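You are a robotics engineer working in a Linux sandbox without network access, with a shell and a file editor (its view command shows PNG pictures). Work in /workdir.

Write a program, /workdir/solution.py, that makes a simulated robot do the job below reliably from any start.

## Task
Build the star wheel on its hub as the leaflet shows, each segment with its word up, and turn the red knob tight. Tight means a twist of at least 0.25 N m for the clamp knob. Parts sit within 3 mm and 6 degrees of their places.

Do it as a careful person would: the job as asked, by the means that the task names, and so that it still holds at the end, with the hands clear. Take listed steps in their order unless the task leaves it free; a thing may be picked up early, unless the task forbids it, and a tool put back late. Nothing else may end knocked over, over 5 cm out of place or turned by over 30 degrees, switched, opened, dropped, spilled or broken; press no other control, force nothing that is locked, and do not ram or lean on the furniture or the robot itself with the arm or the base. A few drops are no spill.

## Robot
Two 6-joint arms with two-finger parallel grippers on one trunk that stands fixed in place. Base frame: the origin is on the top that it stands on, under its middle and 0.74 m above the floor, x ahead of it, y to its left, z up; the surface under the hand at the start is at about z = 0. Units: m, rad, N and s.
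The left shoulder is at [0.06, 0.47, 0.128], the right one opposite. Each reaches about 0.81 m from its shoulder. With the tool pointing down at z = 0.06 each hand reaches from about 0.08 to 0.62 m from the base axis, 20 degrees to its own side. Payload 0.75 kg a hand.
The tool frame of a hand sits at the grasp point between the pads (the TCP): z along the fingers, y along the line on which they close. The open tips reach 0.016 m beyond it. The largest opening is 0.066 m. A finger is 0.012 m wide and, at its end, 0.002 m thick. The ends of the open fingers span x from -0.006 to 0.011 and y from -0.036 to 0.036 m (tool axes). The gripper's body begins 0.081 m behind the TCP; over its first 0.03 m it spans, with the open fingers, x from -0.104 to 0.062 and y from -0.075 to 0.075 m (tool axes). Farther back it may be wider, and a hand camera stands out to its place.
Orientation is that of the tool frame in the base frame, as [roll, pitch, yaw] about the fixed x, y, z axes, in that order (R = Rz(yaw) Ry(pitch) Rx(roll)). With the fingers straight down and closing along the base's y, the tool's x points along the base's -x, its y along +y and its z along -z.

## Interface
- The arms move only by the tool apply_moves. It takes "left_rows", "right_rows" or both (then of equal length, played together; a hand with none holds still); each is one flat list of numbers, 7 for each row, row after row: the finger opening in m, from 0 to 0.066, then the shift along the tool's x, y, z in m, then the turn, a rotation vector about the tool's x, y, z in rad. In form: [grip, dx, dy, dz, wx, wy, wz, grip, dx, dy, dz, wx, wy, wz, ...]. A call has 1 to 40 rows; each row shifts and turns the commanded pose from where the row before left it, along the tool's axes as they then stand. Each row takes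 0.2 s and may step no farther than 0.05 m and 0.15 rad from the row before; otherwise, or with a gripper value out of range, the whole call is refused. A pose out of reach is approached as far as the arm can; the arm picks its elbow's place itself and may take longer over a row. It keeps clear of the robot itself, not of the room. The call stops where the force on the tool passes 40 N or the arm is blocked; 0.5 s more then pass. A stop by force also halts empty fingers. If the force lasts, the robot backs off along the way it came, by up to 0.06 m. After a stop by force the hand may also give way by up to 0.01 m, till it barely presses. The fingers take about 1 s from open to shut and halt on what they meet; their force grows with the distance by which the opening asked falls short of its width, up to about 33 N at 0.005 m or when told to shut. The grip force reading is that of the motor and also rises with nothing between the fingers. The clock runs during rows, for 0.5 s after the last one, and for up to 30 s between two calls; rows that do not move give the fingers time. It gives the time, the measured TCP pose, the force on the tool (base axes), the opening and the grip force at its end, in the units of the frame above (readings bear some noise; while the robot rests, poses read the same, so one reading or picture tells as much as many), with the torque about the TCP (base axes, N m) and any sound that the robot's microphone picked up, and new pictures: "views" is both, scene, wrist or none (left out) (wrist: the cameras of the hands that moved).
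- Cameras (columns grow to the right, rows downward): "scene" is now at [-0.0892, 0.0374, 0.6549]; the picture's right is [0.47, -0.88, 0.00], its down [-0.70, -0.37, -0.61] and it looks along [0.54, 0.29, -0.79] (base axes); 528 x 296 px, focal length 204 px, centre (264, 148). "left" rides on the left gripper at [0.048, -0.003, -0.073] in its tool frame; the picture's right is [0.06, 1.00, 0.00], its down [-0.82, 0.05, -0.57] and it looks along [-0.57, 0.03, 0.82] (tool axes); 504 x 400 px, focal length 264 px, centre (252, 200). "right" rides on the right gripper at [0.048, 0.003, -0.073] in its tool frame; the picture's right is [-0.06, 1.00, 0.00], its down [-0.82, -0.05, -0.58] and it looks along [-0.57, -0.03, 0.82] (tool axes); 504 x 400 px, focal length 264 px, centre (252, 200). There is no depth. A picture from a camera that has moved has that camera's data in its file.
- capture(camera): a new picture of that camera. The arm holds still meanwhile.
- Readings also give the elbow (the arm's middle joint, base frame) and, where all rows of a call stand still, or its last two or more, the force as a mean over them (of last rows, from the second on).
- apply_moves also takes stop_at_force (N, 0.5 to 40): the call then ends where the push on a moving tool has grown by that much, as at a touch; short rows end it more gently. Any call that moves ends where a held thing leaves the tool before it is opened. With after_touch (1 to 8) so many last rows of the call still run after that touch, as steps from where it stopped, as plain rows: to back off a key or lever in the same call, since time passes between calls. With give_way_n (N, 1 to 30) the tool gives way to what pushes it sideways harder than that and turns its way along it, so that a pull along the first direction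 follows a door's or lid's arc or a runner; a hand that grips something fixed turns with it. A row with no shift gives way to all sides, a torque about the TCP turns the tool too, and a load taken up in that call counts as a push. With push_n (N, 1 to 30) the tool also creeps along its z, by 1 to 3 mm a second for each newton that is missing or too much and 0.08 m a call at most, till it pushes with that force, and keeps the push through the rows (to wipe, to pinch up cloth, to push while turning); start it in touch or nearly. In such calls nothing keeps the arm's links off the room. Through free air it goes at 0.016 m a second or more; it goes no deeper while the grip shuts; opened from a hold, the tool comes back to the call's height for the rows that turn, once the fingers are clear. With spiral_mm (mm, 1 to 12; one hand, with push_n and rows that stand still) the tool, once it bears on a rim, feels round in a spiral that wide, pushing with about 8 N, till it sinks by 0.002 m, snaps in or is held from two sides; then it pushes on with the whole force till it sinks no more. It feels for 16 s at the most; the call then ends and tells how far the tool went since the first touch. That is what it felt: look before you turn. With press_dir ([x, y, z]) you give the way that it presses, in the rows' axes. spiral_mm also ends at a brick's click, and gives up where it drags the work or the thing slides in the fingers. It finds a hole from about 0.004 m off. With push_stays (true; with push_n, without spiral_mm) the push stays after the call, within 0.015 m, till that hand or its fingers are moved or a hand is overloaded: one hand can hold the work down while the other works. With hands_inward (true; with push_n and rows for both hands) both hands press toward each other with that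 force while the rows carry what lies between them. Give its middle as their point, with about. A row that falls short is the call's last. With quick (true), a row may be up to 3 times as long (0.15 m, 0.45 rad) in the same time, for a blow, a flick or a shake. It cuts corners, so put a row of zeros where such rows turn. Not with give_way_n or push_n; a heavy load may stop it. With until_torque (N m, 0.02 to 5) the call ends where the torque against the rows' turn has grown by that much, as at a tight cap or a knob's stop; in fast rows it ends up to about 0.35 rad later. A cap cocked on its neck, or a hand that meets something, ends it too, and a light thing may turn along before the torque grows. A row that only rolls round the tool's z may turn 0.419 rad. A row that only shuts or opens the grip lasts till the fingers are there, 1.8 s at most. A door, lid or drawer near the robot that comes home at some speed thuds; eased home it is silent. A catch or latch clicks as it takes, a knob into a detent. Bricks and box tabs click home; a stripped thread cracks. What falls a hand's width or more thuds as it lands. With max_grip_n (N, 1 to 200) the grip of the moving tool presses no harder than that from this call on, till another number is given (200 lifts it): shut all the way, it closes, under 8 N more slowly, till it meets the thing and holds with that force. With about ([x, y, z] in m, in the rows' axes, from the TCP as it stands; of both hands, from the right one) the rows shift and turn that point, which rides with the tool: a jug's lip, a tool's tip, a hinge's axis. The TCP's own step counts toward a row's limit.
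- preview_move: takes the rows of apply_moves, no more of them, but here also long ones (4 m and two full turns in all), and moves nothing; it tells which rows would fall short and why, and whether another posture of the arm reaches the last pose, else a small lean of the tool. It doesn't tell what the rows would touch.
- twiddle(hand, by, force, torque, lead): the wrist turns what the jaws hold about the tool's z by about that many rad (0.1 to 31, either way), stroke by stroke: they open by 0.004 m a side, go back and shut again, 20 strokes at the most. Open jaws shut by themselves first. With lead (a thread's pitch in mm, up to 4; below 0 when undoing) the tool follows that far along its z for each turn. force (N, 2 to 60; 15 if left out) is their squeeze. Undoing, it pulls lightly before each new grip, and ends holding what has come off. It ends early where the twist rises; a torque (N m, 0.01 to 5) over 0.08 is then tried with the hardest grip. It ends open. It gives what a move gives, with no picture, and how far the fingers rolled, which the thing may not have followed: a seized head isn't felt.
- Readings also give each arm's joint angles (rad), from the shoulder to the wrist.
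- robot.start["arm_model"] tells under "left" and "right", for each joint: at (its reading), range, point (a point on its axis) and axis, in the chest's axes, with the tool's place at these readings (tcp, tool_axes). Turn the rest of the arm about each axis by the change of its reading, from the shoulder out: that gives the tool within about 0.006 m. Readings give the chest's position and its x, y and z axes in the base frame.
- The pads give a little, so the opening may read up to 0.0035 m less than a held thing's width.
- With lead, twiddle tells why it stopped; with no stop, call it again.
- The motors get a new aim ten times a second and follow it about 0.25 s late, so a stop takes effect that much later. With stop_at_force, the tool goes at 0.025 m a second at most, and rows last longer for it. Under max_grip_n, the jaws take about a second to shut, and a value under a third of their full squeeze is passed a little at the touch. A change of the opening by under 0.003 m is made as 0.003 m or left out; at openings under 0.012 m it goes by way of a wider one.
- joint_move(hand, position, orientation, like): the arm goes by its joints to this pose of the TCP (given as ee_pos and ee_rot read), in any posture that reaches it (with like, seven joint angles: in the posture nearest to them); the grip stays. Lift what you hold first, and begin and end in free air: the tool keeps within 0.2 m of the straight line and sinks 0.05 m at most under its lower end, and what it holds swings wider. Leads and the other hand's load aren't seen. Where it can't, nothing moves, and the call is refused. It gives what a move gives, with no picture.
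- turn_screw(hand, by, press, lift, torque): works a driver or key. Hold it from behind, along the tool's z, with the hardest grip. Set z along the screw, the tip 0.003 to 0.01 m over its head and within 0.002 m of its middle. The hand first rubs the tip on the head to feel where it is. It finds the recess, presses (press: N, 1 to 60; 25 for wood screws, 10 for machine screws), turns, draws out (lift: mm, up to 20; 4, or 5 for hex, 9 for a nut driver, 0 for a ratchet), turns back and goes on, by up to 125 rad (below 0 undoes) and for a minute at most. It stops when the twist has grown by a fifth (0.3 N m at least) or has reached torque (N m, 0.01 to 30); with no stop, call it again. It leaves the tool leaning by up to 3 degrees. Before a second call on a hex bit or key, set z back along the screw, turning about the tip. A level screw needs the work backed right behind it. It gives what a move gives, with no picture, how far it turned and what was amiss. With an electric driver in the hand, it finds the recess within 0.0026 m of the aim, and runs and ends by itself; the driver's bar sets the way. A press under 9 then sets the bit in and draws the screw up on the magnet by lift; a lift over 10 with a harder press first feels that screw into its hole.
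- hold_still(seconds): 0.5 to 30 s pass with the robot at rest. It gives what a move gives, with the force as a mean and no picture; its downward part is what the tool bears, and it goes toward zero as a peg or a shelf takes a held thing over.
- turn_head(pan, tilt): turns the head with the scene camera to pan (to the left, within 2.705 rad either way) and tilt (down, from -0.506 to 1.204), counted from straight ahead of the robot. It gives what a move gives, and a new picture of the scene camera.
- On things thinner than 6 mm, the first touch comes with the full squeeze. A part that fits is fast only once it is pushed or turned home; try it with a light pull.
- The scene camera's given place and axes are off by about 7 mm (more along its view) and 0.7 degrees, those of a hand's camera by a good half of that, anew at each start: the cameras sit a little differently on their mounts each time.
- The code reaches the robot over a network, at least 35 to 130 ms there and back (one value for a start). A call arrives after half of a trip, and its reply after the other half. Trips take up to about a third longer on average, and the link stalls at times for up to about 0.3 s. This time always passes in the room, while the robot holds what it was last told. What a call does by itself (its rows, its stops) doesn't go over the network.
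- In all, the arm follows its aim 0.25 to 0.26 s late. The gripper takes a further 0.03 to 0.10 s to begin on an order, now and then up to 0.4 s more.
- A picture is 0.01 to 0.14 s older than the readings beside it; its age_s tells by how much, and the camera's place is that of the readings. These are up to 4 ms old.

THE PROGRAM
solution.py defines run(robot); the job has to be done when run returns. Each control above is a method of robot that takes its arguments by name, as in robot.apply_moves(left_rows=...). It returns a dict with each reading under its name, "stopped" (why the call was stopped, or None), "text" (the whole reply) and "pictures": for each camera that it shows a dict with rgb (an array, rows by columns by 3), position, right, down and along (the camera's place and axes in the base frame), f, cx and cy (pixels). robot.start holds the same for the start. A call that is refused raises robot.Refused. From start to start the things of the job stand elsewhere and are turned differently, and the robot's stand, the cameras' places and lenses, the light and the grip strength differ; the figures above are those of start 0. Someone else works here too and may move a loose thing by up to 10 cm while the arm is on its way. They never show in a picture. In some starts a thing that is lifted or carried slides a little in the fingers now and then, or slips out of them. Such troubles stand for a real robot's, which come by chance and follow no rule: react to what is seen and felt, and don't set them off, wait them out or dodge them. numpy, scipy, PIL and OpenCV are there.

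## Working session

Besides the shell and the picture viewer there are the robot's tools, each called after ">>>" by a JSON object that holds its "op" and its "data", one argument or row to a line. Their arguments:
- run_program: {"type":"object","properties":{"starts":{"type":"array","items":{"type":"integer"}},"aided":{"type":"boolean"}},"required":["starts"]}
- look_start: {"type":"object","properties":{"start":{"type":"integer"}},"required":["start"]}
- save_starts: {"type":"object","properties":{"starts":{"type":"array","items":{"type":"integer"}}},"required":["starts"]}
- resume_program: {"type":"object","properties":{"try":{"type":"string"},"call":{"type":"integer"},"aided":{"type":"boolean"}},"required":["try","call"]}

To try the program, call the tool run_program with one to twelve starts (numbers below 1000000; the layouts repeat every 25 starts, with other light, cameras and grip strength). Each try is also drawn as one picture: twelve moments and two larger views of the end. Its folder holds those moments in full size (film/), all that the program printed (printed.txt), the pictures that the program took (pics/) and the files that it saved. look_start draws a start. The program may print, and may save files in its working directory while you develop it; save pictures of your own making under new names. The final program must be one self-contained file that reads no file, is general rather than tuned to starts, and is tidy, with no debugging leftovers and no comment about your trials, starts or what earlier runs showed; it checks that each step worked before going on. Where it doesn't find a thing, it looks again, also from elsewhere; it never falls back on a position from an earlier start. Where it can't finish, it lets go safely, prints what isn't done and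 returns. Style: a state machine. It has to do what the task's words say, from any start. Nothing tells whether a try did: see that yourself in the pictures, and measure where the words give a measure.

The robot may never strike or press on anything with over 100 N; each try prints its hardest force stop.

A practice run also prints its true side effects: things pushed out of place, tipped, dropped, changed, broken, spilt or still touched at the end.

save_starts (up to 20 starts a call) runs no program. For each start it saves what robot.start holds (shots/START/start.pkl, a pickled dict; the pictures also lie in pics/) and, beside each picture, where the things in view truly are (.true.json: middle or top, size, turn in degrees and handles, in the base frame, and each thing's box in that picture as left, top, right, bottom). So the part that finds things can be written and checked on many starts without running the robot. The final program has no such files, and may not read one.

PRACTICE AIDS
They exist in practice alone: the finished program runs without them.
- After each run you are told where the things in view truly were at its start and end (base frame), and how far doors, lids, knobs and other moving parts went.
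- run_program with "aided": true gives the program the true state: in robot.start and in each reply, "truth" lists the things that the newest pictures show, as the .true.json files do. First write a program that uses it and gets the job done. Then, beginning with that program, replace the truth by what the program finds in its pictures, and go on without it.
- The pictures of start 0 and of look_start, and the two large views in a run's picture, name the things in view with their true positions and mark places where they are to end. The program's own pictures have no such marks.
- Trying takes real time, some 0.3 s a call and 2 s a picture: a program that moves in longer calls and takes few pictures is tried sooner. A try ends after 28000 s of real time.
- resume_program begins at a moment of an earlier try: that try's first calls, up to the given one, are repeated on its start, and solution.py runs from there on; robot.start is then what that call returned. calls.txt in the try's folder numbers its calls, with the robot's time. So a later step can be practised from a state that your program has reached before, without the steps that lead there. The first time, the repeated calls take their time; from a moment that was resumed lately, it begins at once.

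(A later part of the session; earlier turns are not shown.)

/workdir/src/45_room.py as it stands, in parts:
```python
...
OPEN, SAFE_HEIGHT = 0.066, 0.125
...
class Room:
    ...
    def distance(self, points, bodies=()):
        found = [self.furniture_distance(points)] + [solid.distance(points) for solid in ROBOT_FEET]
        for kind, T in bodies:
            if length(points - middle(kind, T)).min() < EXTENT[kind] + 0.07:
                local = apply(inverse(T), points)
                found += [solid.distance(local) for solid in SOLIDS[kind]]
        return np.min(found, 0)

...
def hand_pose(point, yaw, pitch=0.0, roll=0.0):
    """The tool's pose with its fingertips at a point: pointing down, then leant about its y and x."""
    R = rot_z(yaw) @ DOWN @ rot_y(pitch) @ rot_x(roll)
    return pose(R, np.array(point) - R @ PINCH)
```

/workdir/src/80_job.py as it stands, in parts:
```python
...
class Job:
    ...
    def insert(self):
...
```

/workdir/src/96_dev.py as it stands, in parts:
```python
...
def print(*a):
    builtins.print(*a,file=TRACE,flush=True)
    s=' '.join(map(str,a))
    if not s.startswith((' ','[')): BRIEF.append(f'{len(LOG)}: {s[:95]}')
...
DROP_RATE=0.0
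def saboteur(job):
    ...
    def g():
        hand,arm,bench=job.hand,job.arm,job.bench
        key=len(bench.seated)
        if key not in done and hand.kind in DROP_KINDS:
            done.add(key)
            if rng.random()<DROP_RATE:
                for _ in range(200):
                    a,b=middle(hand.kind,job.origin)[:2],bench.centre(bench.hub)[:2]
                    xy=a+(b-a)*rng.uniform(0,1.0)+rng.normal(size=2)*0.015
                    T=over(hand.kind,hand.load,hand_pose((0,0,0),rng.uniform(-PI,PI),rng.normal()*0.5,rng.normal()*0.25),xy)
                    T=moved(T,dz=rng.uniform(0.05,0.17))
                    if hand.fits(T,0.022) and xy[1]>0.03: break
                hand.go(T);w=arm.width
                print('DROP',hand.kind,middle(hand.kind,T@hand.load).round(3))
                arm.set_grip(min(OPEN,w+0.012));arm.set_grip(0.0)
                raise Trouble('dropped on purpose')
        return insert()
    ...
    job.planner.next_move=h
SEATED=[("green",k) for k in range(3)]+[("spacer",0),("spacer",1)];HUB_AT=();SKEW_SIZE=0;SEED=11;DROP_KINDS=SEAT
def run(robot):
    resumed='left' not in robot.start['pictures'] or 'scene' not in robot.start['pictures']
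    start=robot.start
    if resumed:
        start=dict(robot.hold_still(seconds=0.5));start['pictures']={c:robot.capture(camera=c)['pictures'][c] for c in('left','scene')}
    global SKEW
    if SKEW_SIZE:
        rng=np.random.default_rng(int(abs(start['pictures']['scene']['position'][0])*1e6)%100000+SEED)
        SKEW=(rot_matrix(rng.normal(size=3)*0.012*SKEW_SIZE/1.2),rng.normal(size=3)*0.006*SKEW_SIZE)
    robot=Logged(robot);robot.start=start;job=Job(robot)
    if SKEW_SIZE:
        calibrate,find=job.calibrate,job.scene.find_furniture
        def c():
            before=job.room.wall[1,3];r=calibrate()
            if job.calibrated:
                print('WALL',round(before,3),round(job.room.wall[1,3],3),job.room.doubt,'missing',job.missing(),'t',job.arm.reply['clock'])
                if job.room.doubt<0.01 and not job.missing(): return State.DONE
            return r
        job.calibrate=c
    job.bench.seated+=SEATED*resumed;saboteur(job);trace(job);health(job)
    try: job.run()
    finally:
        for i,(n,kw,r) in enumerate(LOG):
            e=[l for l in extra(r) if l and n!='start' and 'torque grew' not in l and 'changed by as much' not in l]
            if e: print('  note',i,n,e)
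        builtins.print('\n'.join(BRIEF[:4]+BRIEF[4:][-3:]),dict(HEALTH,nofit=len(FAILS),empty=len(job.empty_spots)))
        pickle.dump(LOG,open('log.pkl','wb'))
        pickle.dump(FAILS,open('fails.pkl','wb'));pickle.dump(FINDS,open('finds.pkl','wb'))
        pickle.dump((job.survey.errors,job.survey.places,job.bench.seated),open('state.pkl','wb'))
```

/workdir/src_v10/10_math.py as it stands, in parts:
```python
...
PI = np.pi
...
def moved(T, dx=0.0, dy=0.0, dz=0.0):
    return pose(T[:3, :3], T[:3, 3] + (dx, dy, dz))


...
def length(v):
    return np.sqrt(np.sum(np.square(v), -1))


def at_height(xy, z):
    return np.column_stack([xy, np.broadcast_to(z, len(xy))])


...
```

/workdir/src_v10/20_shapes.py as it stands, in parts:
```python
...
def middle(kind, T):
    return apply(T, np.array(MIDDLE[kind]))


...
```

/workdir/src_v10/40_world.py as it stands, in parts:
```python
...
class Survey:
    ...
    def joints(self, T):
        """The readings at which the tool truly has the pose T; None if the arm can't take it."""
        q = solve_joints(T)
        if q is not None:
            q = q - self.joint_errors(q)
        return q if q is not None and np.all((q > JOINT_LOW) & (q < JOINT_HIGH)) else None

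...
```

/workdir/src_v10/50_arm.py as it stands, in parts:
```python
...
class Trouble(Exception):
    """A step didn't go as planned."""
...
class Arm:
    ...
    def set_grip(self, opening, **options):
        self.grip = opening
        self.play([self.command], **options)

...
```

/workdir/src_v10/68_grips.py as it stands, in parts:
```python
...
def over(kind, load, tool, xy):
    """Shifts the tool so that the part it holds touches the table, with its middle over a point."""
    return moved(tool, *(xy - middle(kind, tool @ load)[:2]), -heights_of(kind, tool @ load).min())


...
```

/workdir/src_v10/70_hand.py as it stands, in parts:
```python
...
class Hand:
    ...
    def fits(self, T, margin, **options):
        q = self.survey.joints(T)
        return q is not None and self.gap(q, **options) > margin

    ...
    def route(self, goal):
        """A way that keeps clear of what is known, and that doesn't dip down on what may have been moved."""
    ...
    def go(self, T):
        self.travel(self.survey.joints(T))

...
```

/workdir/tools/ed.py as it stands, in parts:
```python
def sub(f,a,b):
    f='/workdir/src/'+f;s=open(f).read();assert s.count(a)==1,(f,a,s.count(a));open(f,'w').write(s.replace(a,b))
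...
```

```bash
cd /workdir && cp -r src src_v11 && python - <<'E'
import sys; sys.path.insert(0,'tools')
from ed import *
f='96_dev.py'
sub(f,'''            if rng.random()<DROP_RATE:
                for _ in range(200):''','''            a=middle(hand.kind,job.origin)[:2];d=lambda xy:job.room.distance(at_height(np.array([xy]),0.01))[0]
            if EDGE and d(a)<EDGE:
                way=np.array([d(a-e)-d(a+e) for e in np.eye(2)*0.002]);way/=length(way)
                for k in range(400):
                    xy=a+way*rng.uniform(0,min(0.06,d(a)))+rng.normal(size=2)*0.01
                    T=over(hand.kind,hand.load,hand_pose((0,0,0),rng.uniform(-PI,PI),rng.normal()*0.5,rng.normal()*0.3),xy)
                    T=moved(T,dz=rng.uniform(0.04,0.12));q=job.survey.joints(T)
                    if hand.fits(T,0.012) and hand.route(q) is not None:
                        hand.go(T);w=arm.width
                        print('DROP',hand.kind,middle(hand.kind,T@hand.load).round(3))
                        arm.set_grip(min(OPEN,w+0.012));arm.set_grip(0.0)
                        raise Trouble('dropped on purpose')
            if rng.random()<DROP_RATE:
                for _ in range(200):''')
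sub(f,'HUB_AT=();','HUB_AT=();EDGE=0.1;')
sub(f,"builtins.print('\\n'.join(BRIEF[:4]+BRIEF[4:][-3:])","builtins.print('drops',sum('DROP' in b for b in BRIEF),'\\n'.join([b for b in BRIEF if 'DROP' not in b and 'purpose' not in b and 'left the tool' not in b[:200] and 'the held thing' not in b][-4:])")
E
./mk.sh
```

```text
2605 solution.py
```

>>> {"op": "run_program", "data": {
  "starts": [11001,11002,11004,11009,11010,11013,11014,11018,11022,11024],
  "aided": true
}}

```text
start 11001: the program ran to its end; ended at 1116 s after 777 calls; force stops 0; side effects: none; picture: runs/050_start11001/film.png
truly, at the start (base frame, m): star wheel hub middle [0.473, 0.271, 0.046], turned 118.0 degrees; green star segment middle [0.202, 0.491, 0.007], turned -106.0 degrees; spacer block middle [0.167, 0.222, 0.014], turned -118.0 degrees; white star segment middle [0.203, 0.099, 0.006], turned -170.0 degrees; green star segment middle [0.3, 0.293, 0.007], turned -95.0 degrees; spacer block middle [0.419, 0.386, 0.014], turned -31.0 degrees; white star segment middle [0.362, 0.001, 0.006], turned -77.0 degrees; green star segment middle [0.405, 0.49, 0.007], turned -20.0 degrees; spacer block middle [0.176, 0.329, 0.014], turned -166.0 degrees; white star segment middle [0.491, -0.017, 0.006], turned 82.0 degrees; clamp knob middle [0.391, 0.147, 0.018], turned 101.0 degrees; solenoid coil middle [0.396, -0.268, 0.015], turned -90.0 degrees; valve island leaflet middle [0.666, -0.452, 0.133], turned -90.0 degrees; blue valve middle [0.292, -0.268, 0.013], turned -90.0 degrees; fittings block middle [0.432, -0.698, 0.01], turned -90.0 degrees; solenoid coil middle [0.396, -0.208, 0.015], turned -90.0 degrees
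truly, at the end (base frame, m): star wheel hub middle [0.471, 0.268, 0.046], turned 118.0 degrees; green star segment middle [0.47, 0.227, 0.029], turned -2.0 degrees; white star segment middle [0.437, 0.29, 0.07], turned -122.0 degrees; green star segment middle [0.436, 0.29, 0.029], turned -122.0 degrees; white star segment middle [0.47, 0.227, 0.07], turned -2.0 degrees; white star segment middle [0.507, 0.287, 0.07], turned 118.0 degrees; clamp knob middle [0.471, 0.268, 0.094], turned 132.0 degrees; solenoid coil middle [0.396, -0.268, 0.015], turned -90.0 degrees; valve island leaflet middle [0.666, -0.452, 0.133], turned -90.0 degrees; blue valve middle [0.292, -0.268, 0.013], turned -90.0 degrees; fittings block middle [0.432, -0.698, 0.01], turned -90.0 degrees; solenoid coil middle [0.396, -0.208, 0.015], turned -90.0 degrees; red valve middle [0.292, -0.208, 0.013], turned -90.0 degrees; solenoid coil middle [0.396, -0.148, 0.015], turned -90.0 degrees; green valve middle [0.292, -0.148, 0.013], turned -90.0 degrees
drops 4 778: The star wheel is built and its knob is tight (0.42 N m). {'stop': 2, 'unsettled': 3, 'finder-spacer': 1, 'nofit': 6, 'empty': 0}

start 11002: the program ran to its end; ended at 1377 s after 974 calls; force stops 0; side effects: none; picture: runs/050_start11002/film.png
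truly, at the start (base frame, m): star wheel hub middle [0.306, 0.22, 0.046], turned -110.0 degrees; green star segment middle [0.287, 0.525, 0.007], turned -7.0 degrees; spacer block middle [0.204, 0.212, 0.014], turned -85.0 degrees; white star segment middle [0.138, -0.02, 0.006], turned 84.0 degrees; green star segment middle [0.043, 0.18, 0.007], turned -69.0 degrees; spacer block middle [0.175, 0.109, 0.014], turned -70.0 degrees; white star segment middle [0.272, -0.003, 0.006], turned -67.0 degrees; green star segment middle [0.321, 0.403, 0.007], turned -157.0 degrees; spacer block middle [0.434, 0.204, 0.014], turned -94.0 degrees; white star segment middle [0.395, 0.015, 0.006], turned -96.0 degrees; clamp knob middle [0.194, 0.389, 0.018], turned 112.0 degrees; valve island leaflet middle [0.566, -0.452, 0.133], turned -90.0 degrees; star wheel leaflet middle [0.577, 0.293, 0.133], turned -90.0 degrees; solenoid coil middle [0.296, -0.268, 0.015], turned -90.0 degrees; fittings block middle [0.332, -0.698, 0.01], turned -90.0 degrees; solenoid coil middle [0.296, -0.208, 0.015], turned -90.0 degrees
truly, at the end (base frame, m): star wheel hub middle [0.307, 0.219, 0.046], turned -110.0 degrees; green star segment middle [0.269, 0.233, 0.029], turned -110.0 degrees; white star segment middle [0.338, 0.246, 0.07], turned 130.0 degrees; green star segment middle [0.314, 0.179, 0.029], turned 10.0 degrees; spacer block middle [0.312, 0.189, 0.05], turned 10.0 degrees; white star segment middle [0.315, 0.179, 0.07], turned 10.0 degrees; white star segment middle [0.269, 0.234, 0.07], turned -109.0 degrees; clamp knob middle [0.224, 0.163, 0.024], turned -47.0 degrees; valve island leaflet middle [0.566, -0.452, 0.133], turned -90.0 degrees; solenoid coil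 middle [0.296, -0.268, 0.015], turned -90.0 degrees; fittings block middle [0.332, -0.698, 0.01], turned -90.0 degrees; solenoid coil middle [0.296, -0.208, 0.015], turned -90.0 degrees; blue valve middle [0.192, -0.268, 0.013], turned -90.0 degrees; red valve middle [0.192, -0.208, 0.013], turned -90.0 degrees; solenoid coil middle [0.296, -0.148, 0.015], turned -90.0 degrees; green valve middle [0.192, -0.148, 0.013], turned -90.0 degrees
drops 4 814: PARK: no free way to a place
949: REACH: a move ended early: out of reach
975: Not done: 1 x knob not on the hub.
975: Not done: the knob isn't tight. {'unsettled': 1, 'finder-white-none': 2, 'finder-white': 1, 'finder-knob': 1, 'nofit': 18, 'empty': 0}

start 11004: the program ran to its end; ended at 971 s after 688 calls; force stops 0; side effects: none; picture: runs/050_start11004/film.png
truly, at the start (base frame, m): star wheel hub middle [0.139, 0.335, 0.046], turned -53.0 degrees; green star segment middle [0.308, 0.481, 0.007], turned -98.0 degrees; spacer block middle [0.318, 0.01, 0.014], turned 102.0 degrees; white star segment middle [0.214, -0.045, 0.006], turned -54.0 degrees; green star segment middle [0.468, 0.311, 0.007], turned -33.0 degrees; spacer block middle [0.319, 0.342, 0.014], turned 18.0 degrees; white star segment middle [0.363, 0.157, 0.006], turned -95.0 degrees; green star segment middle [0.519, 0.509, 0.007], turned 85.0 degrees; spacer block middle [0.343, 0.269, 0.014], turned 174.0 degrees; white star segment middle [0.46, -0.026, 0.006], turned -39.0 degrees; clamp knob middle [0.488, 0.183, 0.018], turned -148.0 degrees; solenoid coil middle [0.396, -0.268, 0.015], turned -90.0 degrees; valve island leaflet middle [0.666, -0.452, 0.133], turned -90.0 degrees; blue valve middle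 [0.292, -0.268, 0.013], turned -90.0 degrees; fittings block middle [0.432, -0.698, 0.01], turned -90.0 degrees; solenoid coil middle [0.396, -0.208, 0.015], turned -90.0 degrees
truly, at the end (base frame, m): star wheel hub middle [0.218, 0.244, 0.046], turned -65.0 degrees; green star segment middle [0.181, 0.226, 0.029], turned -65.0 degrees; white star segment middle [0.253, 0.221, 0.07], turned 56.0 degrees; white star segment middle [0.182, 0.226, 0.07], turned -65.0 degrees; white star segment middle [0.222, 0.285, 0.07], turned 175.0 degrees; clamp knob middle [0.218, 0.244, 0.094], turned 8.0 degrees; solenoid coil middle [0.396, -0.268, 0.015], turned -90.0 degrees; valve island leaflet middle [0.666, -0.452, 0.133], turned -90.0 degrees; blue valve middle [0.292, -0.268, 0.013], turned -90.0 degrees; fittings block middle [0.432, -0.698, 0.01], turned -90.0 degrees; solenoid coil middle [0.396, -0.208, 0.015], turned -90.0 degrees; red valve middle [0.292, -0.208, 0.013], turned -90.0 degrees; solenoid coil middle [0.396, -0.148, 0.015], turned -90.0 degrees; green valve middle [0.292, -0.148, 0.013], turned -90.0 degrees
drops 2 400: The white segment is no longer where it was.
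689: The star wheel is built and its knob is tight (0.41 N m). {'unsettled': 5, 'nofit': 1, 'empty': 0}

start 11009: the program ran to its end; ended at 1353 s after 962 calls; force stops 0; side effects: none; picture: runs/050_start11009/film.png
truly, at the start (base frame, m): star wheel hub middle [0.356, 0.163, 0.046], turned -81.0 degrees; green star segment middle [0.127, 0.251, 0.007], turned -110.0 degrees; spacer block middle [0.195, 0.068, 0.014], turned -153.0 degrees; white star segment middle [0.295, 0.019, 0.006], turned -93.0 degrees; green star segment middle [0.368, 0.398, 0.007], turned -99.0 degrees; spacer block middle [0.207, 0.438, 0.014], turned 121.0 degrees; white star segment middle [0.383, 0.023, 0.006], turned -93.0 degrees; green star segment middle [0.499, 0.469, 0.007], turned -74.0 degrees; spacer block middle [0.482, 0.299, 0.014], turned 23.0 degrees; white star segment middle [0.493, 0.039, 0.006], turned -60.0 degrees; clamp knob middle [0.496, 0.191, 0.018], turned -135.0 degrees; green valve middle [0.292, -0.147, 0.013], turned -90.0 degrees; solenoid coil middle [0.396, -0.147, 0.015], turned -90.0 degrees; red valve middle [0.292, -0.207, 0.013], turned -90.0 degrees; solenoid coil middle [0.396, -0.207, 0.015], turned -90.0 degrees; blue valve middle [0.292, -0.267, 0.013], turned -90.0 degrees
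truly, at the end (base frame, m): star wheel hub middle [0.366, 0.165, 0.046], turned -73.0 degrees; green star segment middle [0.375, 0.205, 0.029], turned 167.0 degrees; white star segment middle [0.327, 0.153, 0.07], turned -73.0 degrees; green star segment middle [0.327, 0.154, 0.029], turned -73.0 degrees; white star segment middle [0.375, 0.205, 0.07], turned 167.0 degrees; white star segment middle [0.396, 0.137, 0.07], turned 47.0 degrees; clamp knob middle [0.366, 0.165, 0.094], turned -2.0 degrees; blue valve middle [0.292, -0.267, 0.013], turned -90.0 degrees; solenoid coil middle [0.396, -0.267, 0.015], turned -90.0 degrees; fittings block middle [0.432, -0.697, 0.01], turned -90.0 degrees; red valve middle [0.292, -0.207, 0.013], turned -90.0 degrees; pressure gauge middle [0.46, -0.732, 0.039], turned -90.0 degrees; solenoid coil middle [0.396, -0.207, 0.015], turned -90.0 degrees; valve island leaflet middle [0.666, -0.452, 0.133], turned -90.0 degrees; green valve middle [0.292, -0.147, 0.013], turned -90.0 degrees; solenoid coil middle [0.396, -0.147, 0.015], turned -90.0 degrees
drops 6 515: The hub is no longer where it was.
534: The spacer isn't on the hub.
963: The star wheel is built and its knob is tight (0.42 N m). {'finder-spacer': 3, 'unsettled': 6, 'reenter-spacer': 4, 'stop': 2, 'overlooked-hub': 1, 'unseen-spacer': 3, 'nofit': 16, 'empty': 0}

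start 11010: the program ran to its end; ended at 1833 s after 1087 calls; force stops 0; side effects: none; picture: runs/050_start11010/film.png
truly, at the start (base frame, m): star wheel hub middle [0.337, 0.251, 0.046], turned -72.0 degrees; green star segment middle [0.22, 0.467, 0.007], turned -112.0 degrees; spacer block middle [0.145, 0.239, 0.014], turned -153.0 degrees; white star segment middle [0.155, 0.059, 0.006], turned -3.0 degrees; green star segment middle [0.418, 0.383, 0.007], turned 174.0 degrees; spacer block middle [0.172, 0.336, 0.014], turned 132.0 degrees; white star segment middle [0.308, 0.022, 0.006], turned -71.0 degrees; green star segment middle [0.499, 0.512, 0.007], turned 16.0 degrees; spacer block middle [0.489, 0.291, 0.014], turned -112.0 degrees; white star segment middle [0.454, -0.01, 0.006], turned -70.0 degrees; clamp knob middle [0.462, 0.195, 0.018], turned -78.0 degrees; solenoid coil middle [0.396, -0.268, 0.015], turned -90.0 degrees; valve island leaflet middle [0.666, -0.452, 0.133], turned -90.0 degrees; blue valve middle [0.292, -0.268, 0.013], turned -90.0 degrees; fittings block middle [0.432, -0.698, 0.01], turned -90.0 degrees; pressure gauge middle [0.46, -0.733, 0.039], turned -90.0 degrees
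truly, at the end (base frame, m): star wheel hub middle [0.337, 0.252, 0.046], turned -72.0 degrees; green star segment middle [0.368, 0.225, 0.029], turned 48.0 degrees; white star segment middle [0.298, 0.24, 0.07], turned -73.0 degrees; green star segment middle [0.346, 0.292, 0.029], turned 166.0 degrees; white star segment middle [0.346, 0.293, 0.07], turned 167.0 degrees; green star segment middle [0.298, 0.24, 0.029], turned -71.0 degrees; spacer block middle [0.36, 0.231, 0.05], turned 49.0 degrees; white star segment middle [0.368, 0.224, 0.07], turned 47.0 degrees; clamp knob middle [0.462, 0.195, 0.018], turned -78.0 degrees; solenoid coil middle [0.396, -0.268, 0.015], turned -90.0 degrees; valve island leaflet middle [0.666, -0.452, 0.133], turned -90.0 degrees; blue valve middle [0.292, -0.268, 0.013], turned -90.0 degrees; fittings block middle [0.432, -0.698, 0.01], turned -90.0 degrees; pressure gauge middle [0.46, -0.733, 0.039], turned -90.0 degrees; solenoid coil middle [0.396, -0.208, 0.015], turned -90.0 degrees; red valve middle [0.292, -0.208, 0.013], turned -90.0 degrees
drops 5 768: GRASP: the fingers met something on their way down
780: GRASP: the fingers met something on their way down
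1088: Not done: 1 x knob not on the hub.
1088: Not done: the knob isn't tight. {'unsettled': 5, 'finder-spacer': 8, 'overlooked-spacer': 13, 'finder-spacer-none': 8, 'stop': 2, 'finder-white-none': 1, 'finder-white': 1, 'nofit': 100, 'empty': 0}

start 11013: the program ran to its end; ended at 1474 s after 967 calls; force stops 0; side effects: none; picture: runs/050_start11013/film.png
truly, at the start (base frame, m): star wheel hub middle [0.319, 0.331, 0.046], turned 31.0 degrees; green star segment middle [0.317, 0.532, 0.007], turned -173.0 degrees; spacer block middle [0.416, 0.082, 0.014], turned 160.0 degrees; white star segment middle [0.237, 0.119, 0.006], turned -105.0 degrees; green star segment middle [0.151, 0.28, 0.007], turned -111.0 degrees; spacer block middle [0.199, 0.433, 0.014], turned 125.0 degrees; white star segment middle [0.274, -0.025, 0.006], turned 9.0 degrees; green star segment middle [0.471, 0.559, 0.007], turned -21.0 degrees; spacer block middle [0.511, 0.231, 0.014], turned 70.0 degrees; white star segment middle [0.508, 0.108, 0.006], turned -83.0 degrees; clamp knob middle [0.484, 0.384, 0.018], turned 39.0 degrees; fittings block middle [0.432, -0.648, 0.01], turned -90.0 degrees; pressure gauge middle [0.46, -0.683, 0.039], turned -90.0 degrees; valve island leaflet middle [0.666, -0.402, 0.133], turned -90.0 degrees; solenoid coil middle [0.396, -0.218, 0.015], turned -90.0 degrees; blue valve middle [0.292, -0.218, 0.013], turned -90.0 degrees
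truly, at the end (base frame, m): star wheel hub middle [0.318, 0.331, 0.046], turned 34.0 degrees; white star segment middle [0.278, 0.329, 0.07], turned -86.0 degrees; green star segment middle [0.278, 0.329, 0.029], turned -86.0 degrees; white star segment middle [0.342, 0.297, 0.07], turned 34.0 degrees; green star segment middle [0.342, 0.297, 0.029], turned 34.0 degrees; white star segment middle [0.337, 0.368, 0.07], turned 154.0 degrees; clamp knob middle [0.318, 0.331, 0.094], turned -16.0 degrees; fittings block middle [0.432, -0.648, 0.01], turned -90.0 degrees; pressure gauge middle [0.46, -0.683, 0.039], turned -90.0 degrees; valve island leaflet middle [0.666, -0.402, 0.133], turned -90.0 degrees; solenoid coil middle [0.396, -0.218, 0.015], turned -90.0 degrees; blue valve middle [0.292, -0.218, 0.013], turned -90.0 degrees; solenoid coil middle [0.396, -0.158, 0.015], turned -90.0 degrees; red valve middle [0.292, -0.158, 0.013], turned -90.0 degrees; solenoid coil middle [0.396, -0.098, 0.015], turned -90.0 degrees; green valve middle [0.292, -0.098, 0.013], turned -90.0 degrees
drops 6 468: REACH: a move ended early: out of reach
494: GRASP: the fingers met something on their way down
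505: REACH: the hand met something
968: The star wheel is built and its knob is tight (0.44 N m). {'finder-spacer': 5, 'unsettled': 2, 'stop': 2, 'finder-knob-none': 1, 'finder-knob': 1, 'nofit': 35, 'empty': 0}

start 11014: the program ran to its end; ended at 1377 s after 940 calls; force stops 0; side effects: none; picture: runs/050_start11014/film.png
truly, at the start (base frame, m): star wheel hub middle [0.39, 0.244, 0.046], turned -98.0 degrees; green star segment middle [0.21, 0.228, 0.007], turned -135.0 degrees; spacer block middle [0.21, 0.408, 0.014], turned -175.0 degrees; white star segment middle [0.253, 0.048, 0.006], turned -136.0 degrees; green star segment middle [0.379, 0.397, 0.007], turned -174.0 degrees; spacer block middle [0.265, 0.529, 0.014], turned 93.0 degrees; white star segment middle [0.397, -0.043, 0.006], turned -99.0 degrees; green star segment middle [0.528, 0.516, 0.007], turned 22.0 degrees; spacer block middle [0.531, 0.293, 0.014], turned 97.0 degrees; white star segment middle [0.505, -0.067, 0.006], turned -90.0 degrees; clamp knob middle [0.506, 0.171, 0.018], turned 97.0 degrees; solenoid coil middle [0.396, -0.268, 0.015], turned -90.0 degrees; valve island leaflet middle [0.666, -0.452, 0.133], turned -90.0 degrees; blue valve middle [0.292, -0.268, 0.013], turned -90.0 degrees; fittings block middle [0.432, -0.698, 0.01], turned -90.0 degrees; pressure gauge middle [0.46, -0.733, 0.039], turned -90.0 degrees
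truly, at the end (base frame, m): star wheel hub middle [0.388, 0.245, 0.046], turned -96.0 degrees; green star segment middle [0.347, 0.25, 0.029], turned -96.0 degrees; white star segment middle [0.347, 0.25, 0.07], turned -96.0 degrees; white star segment middle [0.405, 0.208, 0.07], turned 25.0 degrees; green star segment middle [0.405, 0.208, 0.029], turned 24.0 degrees; white star segment middle [0.412, 0.278, 0.07], turned 144.0 degrees; clamp knob middle [0.388, 0.245, 0.094], turned 156.0 degrees; solenoid coil middle [0.396, -0.268, 0.015], turned -90.0 degrees; valve island leaflet middle [0.666, -0.452, 0.133], turned -90.0 degrees; blue valve middle [0.292, -0.268, 0.013], turned -90.0 degrees; fittings block middle [0.432, -0.698, 0.01], turned -90.0 degrees; pressure gauge middle [0.46, -0.733, 0.039], turned -90.0 degrees; solenoid coil middle [0.396, -0.208, 0.015], turned -90.0 degrees; red valve middle [0.292, -0.208, 0.013], turned -90.0 degrees; solenoid coil middle [0.396, -0.148, 0.015], turned -90.0 degrees; green valve middle [0.292, -0.148, 0.013], turned -90.0 degrees
drops 5 448: REACH: a move ended early: out of reach
941: The star wheel is built and its knob is tight (0.47 N m). {'finder-green': 2, 'unsettled': 4, 'finder-spacer-none': 2, 'finder-spacer': 2, 'stop': 2, 'nofit': 30, 'empty': 0}

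start 11018: the program ran to its end; ended at 1029 s after 702 calls; force stops 0; side effects: none; picture: runs/050_start11018/film.png
truly, at the start (base frame, m): star wheel hub middle [0.395, 0.175, 0.046], turned -30.0 degrees; green star segment middle [0.225, 0.466, 0.007], turned -68.0 degrees; spacer block middle [0.353, 0.307, 0.014], turned -46.0 degrees; white star segment middle [0.199, 0.041, 0.006], turned -1.0 degrees; green star segment middle [0.353, 0.434, 0.007], turned -97.0 degrees; spacer block middle [0.176, 0.34, 0.014], turned -77.0 degrees; white star segment middle [0.33, -0.019, 0.006], turned -84.0 degrees; green star segment middle [0.456, 0.445, 0.007], turned -87.0 degrees; spacer block middle [0.432, 0.296, 0.014], turned -72.0 degrees; white star segment middle [0.48, -0.023, 0.006], turned -96.0 degrees; clamp knob middle [0.23, 0.141, 0.018], turned 21.0 degrees; solenoid coil middle [0.396, -0.268, 0.015], turned -90.0 degrees; valve island leaflet middle [0.666, -0.452, 0.133], turned -90.0 degrees; blue valve middle [0.292, -0.268, 0.013], turned -90.0 degrees; fittings block middle [0.432, -0.698, 0.01], turned -90.0 degrees; pressure gauge middle [0.46, -0.733, 0.039], turned -90.0 degrees
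truly, at the end (base frame, m): star wheel hub middle [0.376, 0.169, 0.046], turned -26.0 degrees; white star segment middle [0.358, 0.133, 0.07], turned -26.0 degrees; green star segment middle [0.358, 0.133, 0.029], turned -26.0 degrees; white star segment middle [0.352, 0.203, 0.07], turned -146.0 degrees; green star segment middle [0.353, 0.203, 0.029], turned -146.0 degrees; white star segment middle [0.416, 0.172, 0.07], turned 94.0 degrees; clamp knob middle [0.376, 0.169, 0.094], turned 46.0 degrees; solenoid coil middle [0.396, -0.268, 0.015], turned -90.0 degrees; valve island leaflet middle [0.666, -0.452, 0.133], turned -90.0 degrees; blue valve middle [0.292, -0.268, 0.013], turned -90.0 degrees; fittings block middle [0.432, -0.698, 0.01], turned -90.0 degrees; pressure gauge middle [0.46, -0.733, 0.039], turned -90.0 degrees; solenoid coil middle [0.396, -0.208, 0.015], turned -90.0 degrees; red valve middle [0.292, -0.208, 0.013], turned -90.0 degrees; solenoid coil middle [0.396, -0.148, 0.015], turned -90.0 degrees; green valve middle [0.292, -0.148, 0.013], turned -90.0 degrees
drops 2 703: The star wheel is built and its knob is tight (0.43 N m). {'unsettled': 3, 'stop': 3, 'finder-spacer-none': 3, 'finder-spacer': 1, 'nofit': 15, 'empty': 0}

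start 11022: the program ran to its end; ended at 1023 s after 739 calls; force stops 0; side effects: none; picture: runs/050_start11022/film.png
truly, at the start (base frame, m): star wheel hub middle [0.478, 0.191, 0.046], turned 23.0 degrees; green star segment middle [0.301, 0.39, 0.007], turned -86.0 degrees; spacer block middle [0.338, 0.281, 0.014], turned 162.0 degrees; white star segment middle [0.209, 0.032, 0.006], turned 19.0 degrees; green star segment middle [0.098, 0.273, 0.007], turned 71.0 degrees; spacer block middle [0.251, 0.249, 0.014], turned 71.0 degrees; white star segment middle [0.318, -0.085, 0.006], turned 0.0 degrees; green star segment middle [0.558, 0.452, 0.007], turned 85.0 degrees; spacer block middle [0.46, 0.464, 0.014], turned 50.0 degrees; white star segment middle [0.46, -0.014, 0.006], turned -61.0 degrees; clamp knob middle [0.317, 0.153, 0.018], turned -66.0 degrees; solenoid coil middle [0.396, -0.268, 0.015], turned -90.0 degrees; valve island leaflet middle [0.666, -0.452, 0.133], turned -90.0 degrees; blue valve middle [0.292, -0.268, 0.013], turned -90.0 degrees; fittings block middle [0.432, -0.698, 0.01], turned -90.0 degrees; pressure gauge middle [0.46, -0.733, 0.039], turned -90.0 degrees
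truly, at the end (base frame, m): star wheel hub middle [0.475, 0.193, 0.046], turned 25.0 degrees; green star segment middle [0.434, 0.196, 0.029], turned -94.0 degrees; white star segment middle [0.493, 0.157, 0.07], turned 26.0 degrees; white star segment middle [0.499, 0.227, 0.07], turned 146.0 degrees; green star segment middle [0.493, 0.157, 0.029], turned 26.0 degrees; white star segment middle [0.435, 0.196, 0.07], turned -94.0 degrees; clamp knob middle [0.475, 0.193, 0.094], turned -83.0 degrees; solenoid coil middle [0.396, -0.268, 0.015], turned -90.0 degrees; valve island leaflet middle [0.666, -0.452, 0.133], turned -90.0 degrees; blue valve middle [0.292, -0.268, 0.013], turned -90.0 degrees; fittings block middle [0.432, -0.698, 0.01], turned -90.0 degrees; pressure gauge middle [0.46, -0.733, 0.039], turned -90.0 degrees; solenoid coil middle [0.396, -0.208, 0.015], turned -90.0 degrees; red valve middle [0.292, -0.208, 0.013], turned -90.0 degrees; solenoid coil middle [0.396, -0.148, 0.015], turned -90.0 degrees; green valve middle [0.292, -0.148, 0.013], turned -90.0 degrees
drops 2 740: The star wheel is built and its knob is tight (0.43 N m). {'finder-green': 1, 'unsettled': 10, 'finder-spacer': 1, 'nofit': 10, 'empty': 0}

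start 11024: the program ran to its end; ended at 1007 s after 733 calls; force stops 0; side effects: none; picture: runs/050_start11024/film.png
truly, at the start (base frame, m): star wheel hub middle [0.379, 0.22, 0.046], turned 160.0 degrees; green star segment middle [0.255, 0.479, 0.007], turned -31.0 degrees; spacer block middle [0.262, 0.137, 0.014], turned -125.0 degrees; white star segment middle [0.156, 0.136, 0.006], turned -94.0 degrees; green star segment middle [0.396, 0.437, 0.007], turned -92.0 degrees; spacer block middle [0.207, 0.262, 0.014], turned 109.0 degrees; white star segment middle [0.355, -0.023, 0.006], turned -122.0 degrees; green star segment middle [0.488, 0.473, 0.007], turned -93.0 degrees; spacer block middle [0.51, 0.241, 0.014], turned 74.0 degrees; white star segment middle [0.531, -0.057, 0.006], turned 95.0 degrees; clamp knob middle [0.516, 0.124, 0.018], turned 97.0 degrees; green valve middle [0.292, -0.148, 0.013], turned -90.0 degrees; solenoid coil middle [0.396, -0.148, 0.015], turned -90.0 degrees; red valve middle [0.292, -0.208, 0.013], turned -90.0 degrees; solenoid coil middle [0.396, -0.208, 0.015], turned -90.0 degrees; blue valve middle [0.292, -0.268, 0.013], turned -90.0 degrees
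truly, at the end (base frame, m): star wheel hub middle [0.38, 0.219, 0.046], turned 161.0 degrees; white star segment middle [0.339, 0.211, 0.07], turned -78.0 degrees; green star segment middle [0.393, 0.258, 0.029], turned 162.0 degrees; white star segment middle [0.393, 0.258, 0.07], turned 162.0 degrees; green star segment middle [0.339, 0.211, 0.029], turned -78.0 degrees; white star segment middle [0.407, 0.189, 0.07], turned 42.0 degrees; clamp knob middle [0.38, 0.219, 0.094], turned -68.0 degrees; blue valve middle [0.292, -0.268, 0.013], turned -90.0 degrees; solenoid coil middle [0.396, -0.268, 0.015], turned -90.0 degrees; red valve middle [0.292, -0.208, 0.013], turned -90.0 degrees; fittings block middle [0.432, -0.698, 0.01], turned -90.0 degrees; solenoid coil middle [0.396, -0.208, 0.015], turned -90.0 degrees; valve island leaflet middle [0.666, -0.452, 0.133], turned -90.0 degrees; green valve middle [0.292, -0.148, 0.013], turned -90.0 degrees; solenoid coil middle [0.396, -0.148, 0.015], turned -90.0 degrees
drops 4 138: GRASP: the fingers met something on their way down
734: The star wheel is built and its knob is tight (0.46 N m). {'stop': 1, 'unsettled': 4, 'nofit': 0, 'empty': 0}
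```

```bash
cd /workdir && ls && cat mk.sh && wc -l src/* && ls runs | tail -30
```

```text
__pycache__
exp
final_v1.py
final_v2.py
final_v3.py
final_v4.py
final_v5.py
mk.sh
pics
runs
shots
solution.py
src
src_v0
src_v1
src_v10
src_v11
src_v2
src_v3
src_v4
src_v5
src_v6
src_v7
src_v8
src_v9
start0
tools
view
#!/bin/sh
cd /workdir
python3 - "$1" <<'PY'
import glob,re,sys
files=sorted(glob.glob('src/[1-8]*.py' if sys.argv[1]=='final' else 'src/[1-9]*.py'))
open('solution.py','w').write('\n\n\n'.join(open(f).read().strip('\n') for f in files)+'\n')
PY
python3 -m py_compile solution.py && wc -l solution.py
   155 src/10_math.py
   182 src/20_shapes.py
   158 src/30_vision.py
    91 src/35_spots.py
   147 src/37_askew.py
    89 src/40_world.py
    96 src/45_room.py
   153 src/50_arm.py
   209 src/60_bench.py
    79 src/65_scene.py
   132 src/68_grips.py
   169 src/70_hand.py
   213 src/75_planner.py
   134 src/78_fitting.py
   430 src/80_job.py
    25 src/95_debug.py
   138 src/96_dev.py
  2600 total
046_start10006
046_start10007
046_start10008
046_start10009
046_start10010
046_start10011
047_start10012
047_start10013
047_start10014
047_start10015
047_start10016
047_start10017
047_start10018
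047_start10019
047_start10020
047_start10021
047_start10022
047_start10023
048_start10018
049_start10018
050_start11001
050_start11002
050_start11004
050_start11009
050_start11010
050_start11013
050_start11014
050_start11018
050_start11022
050_start11024
```

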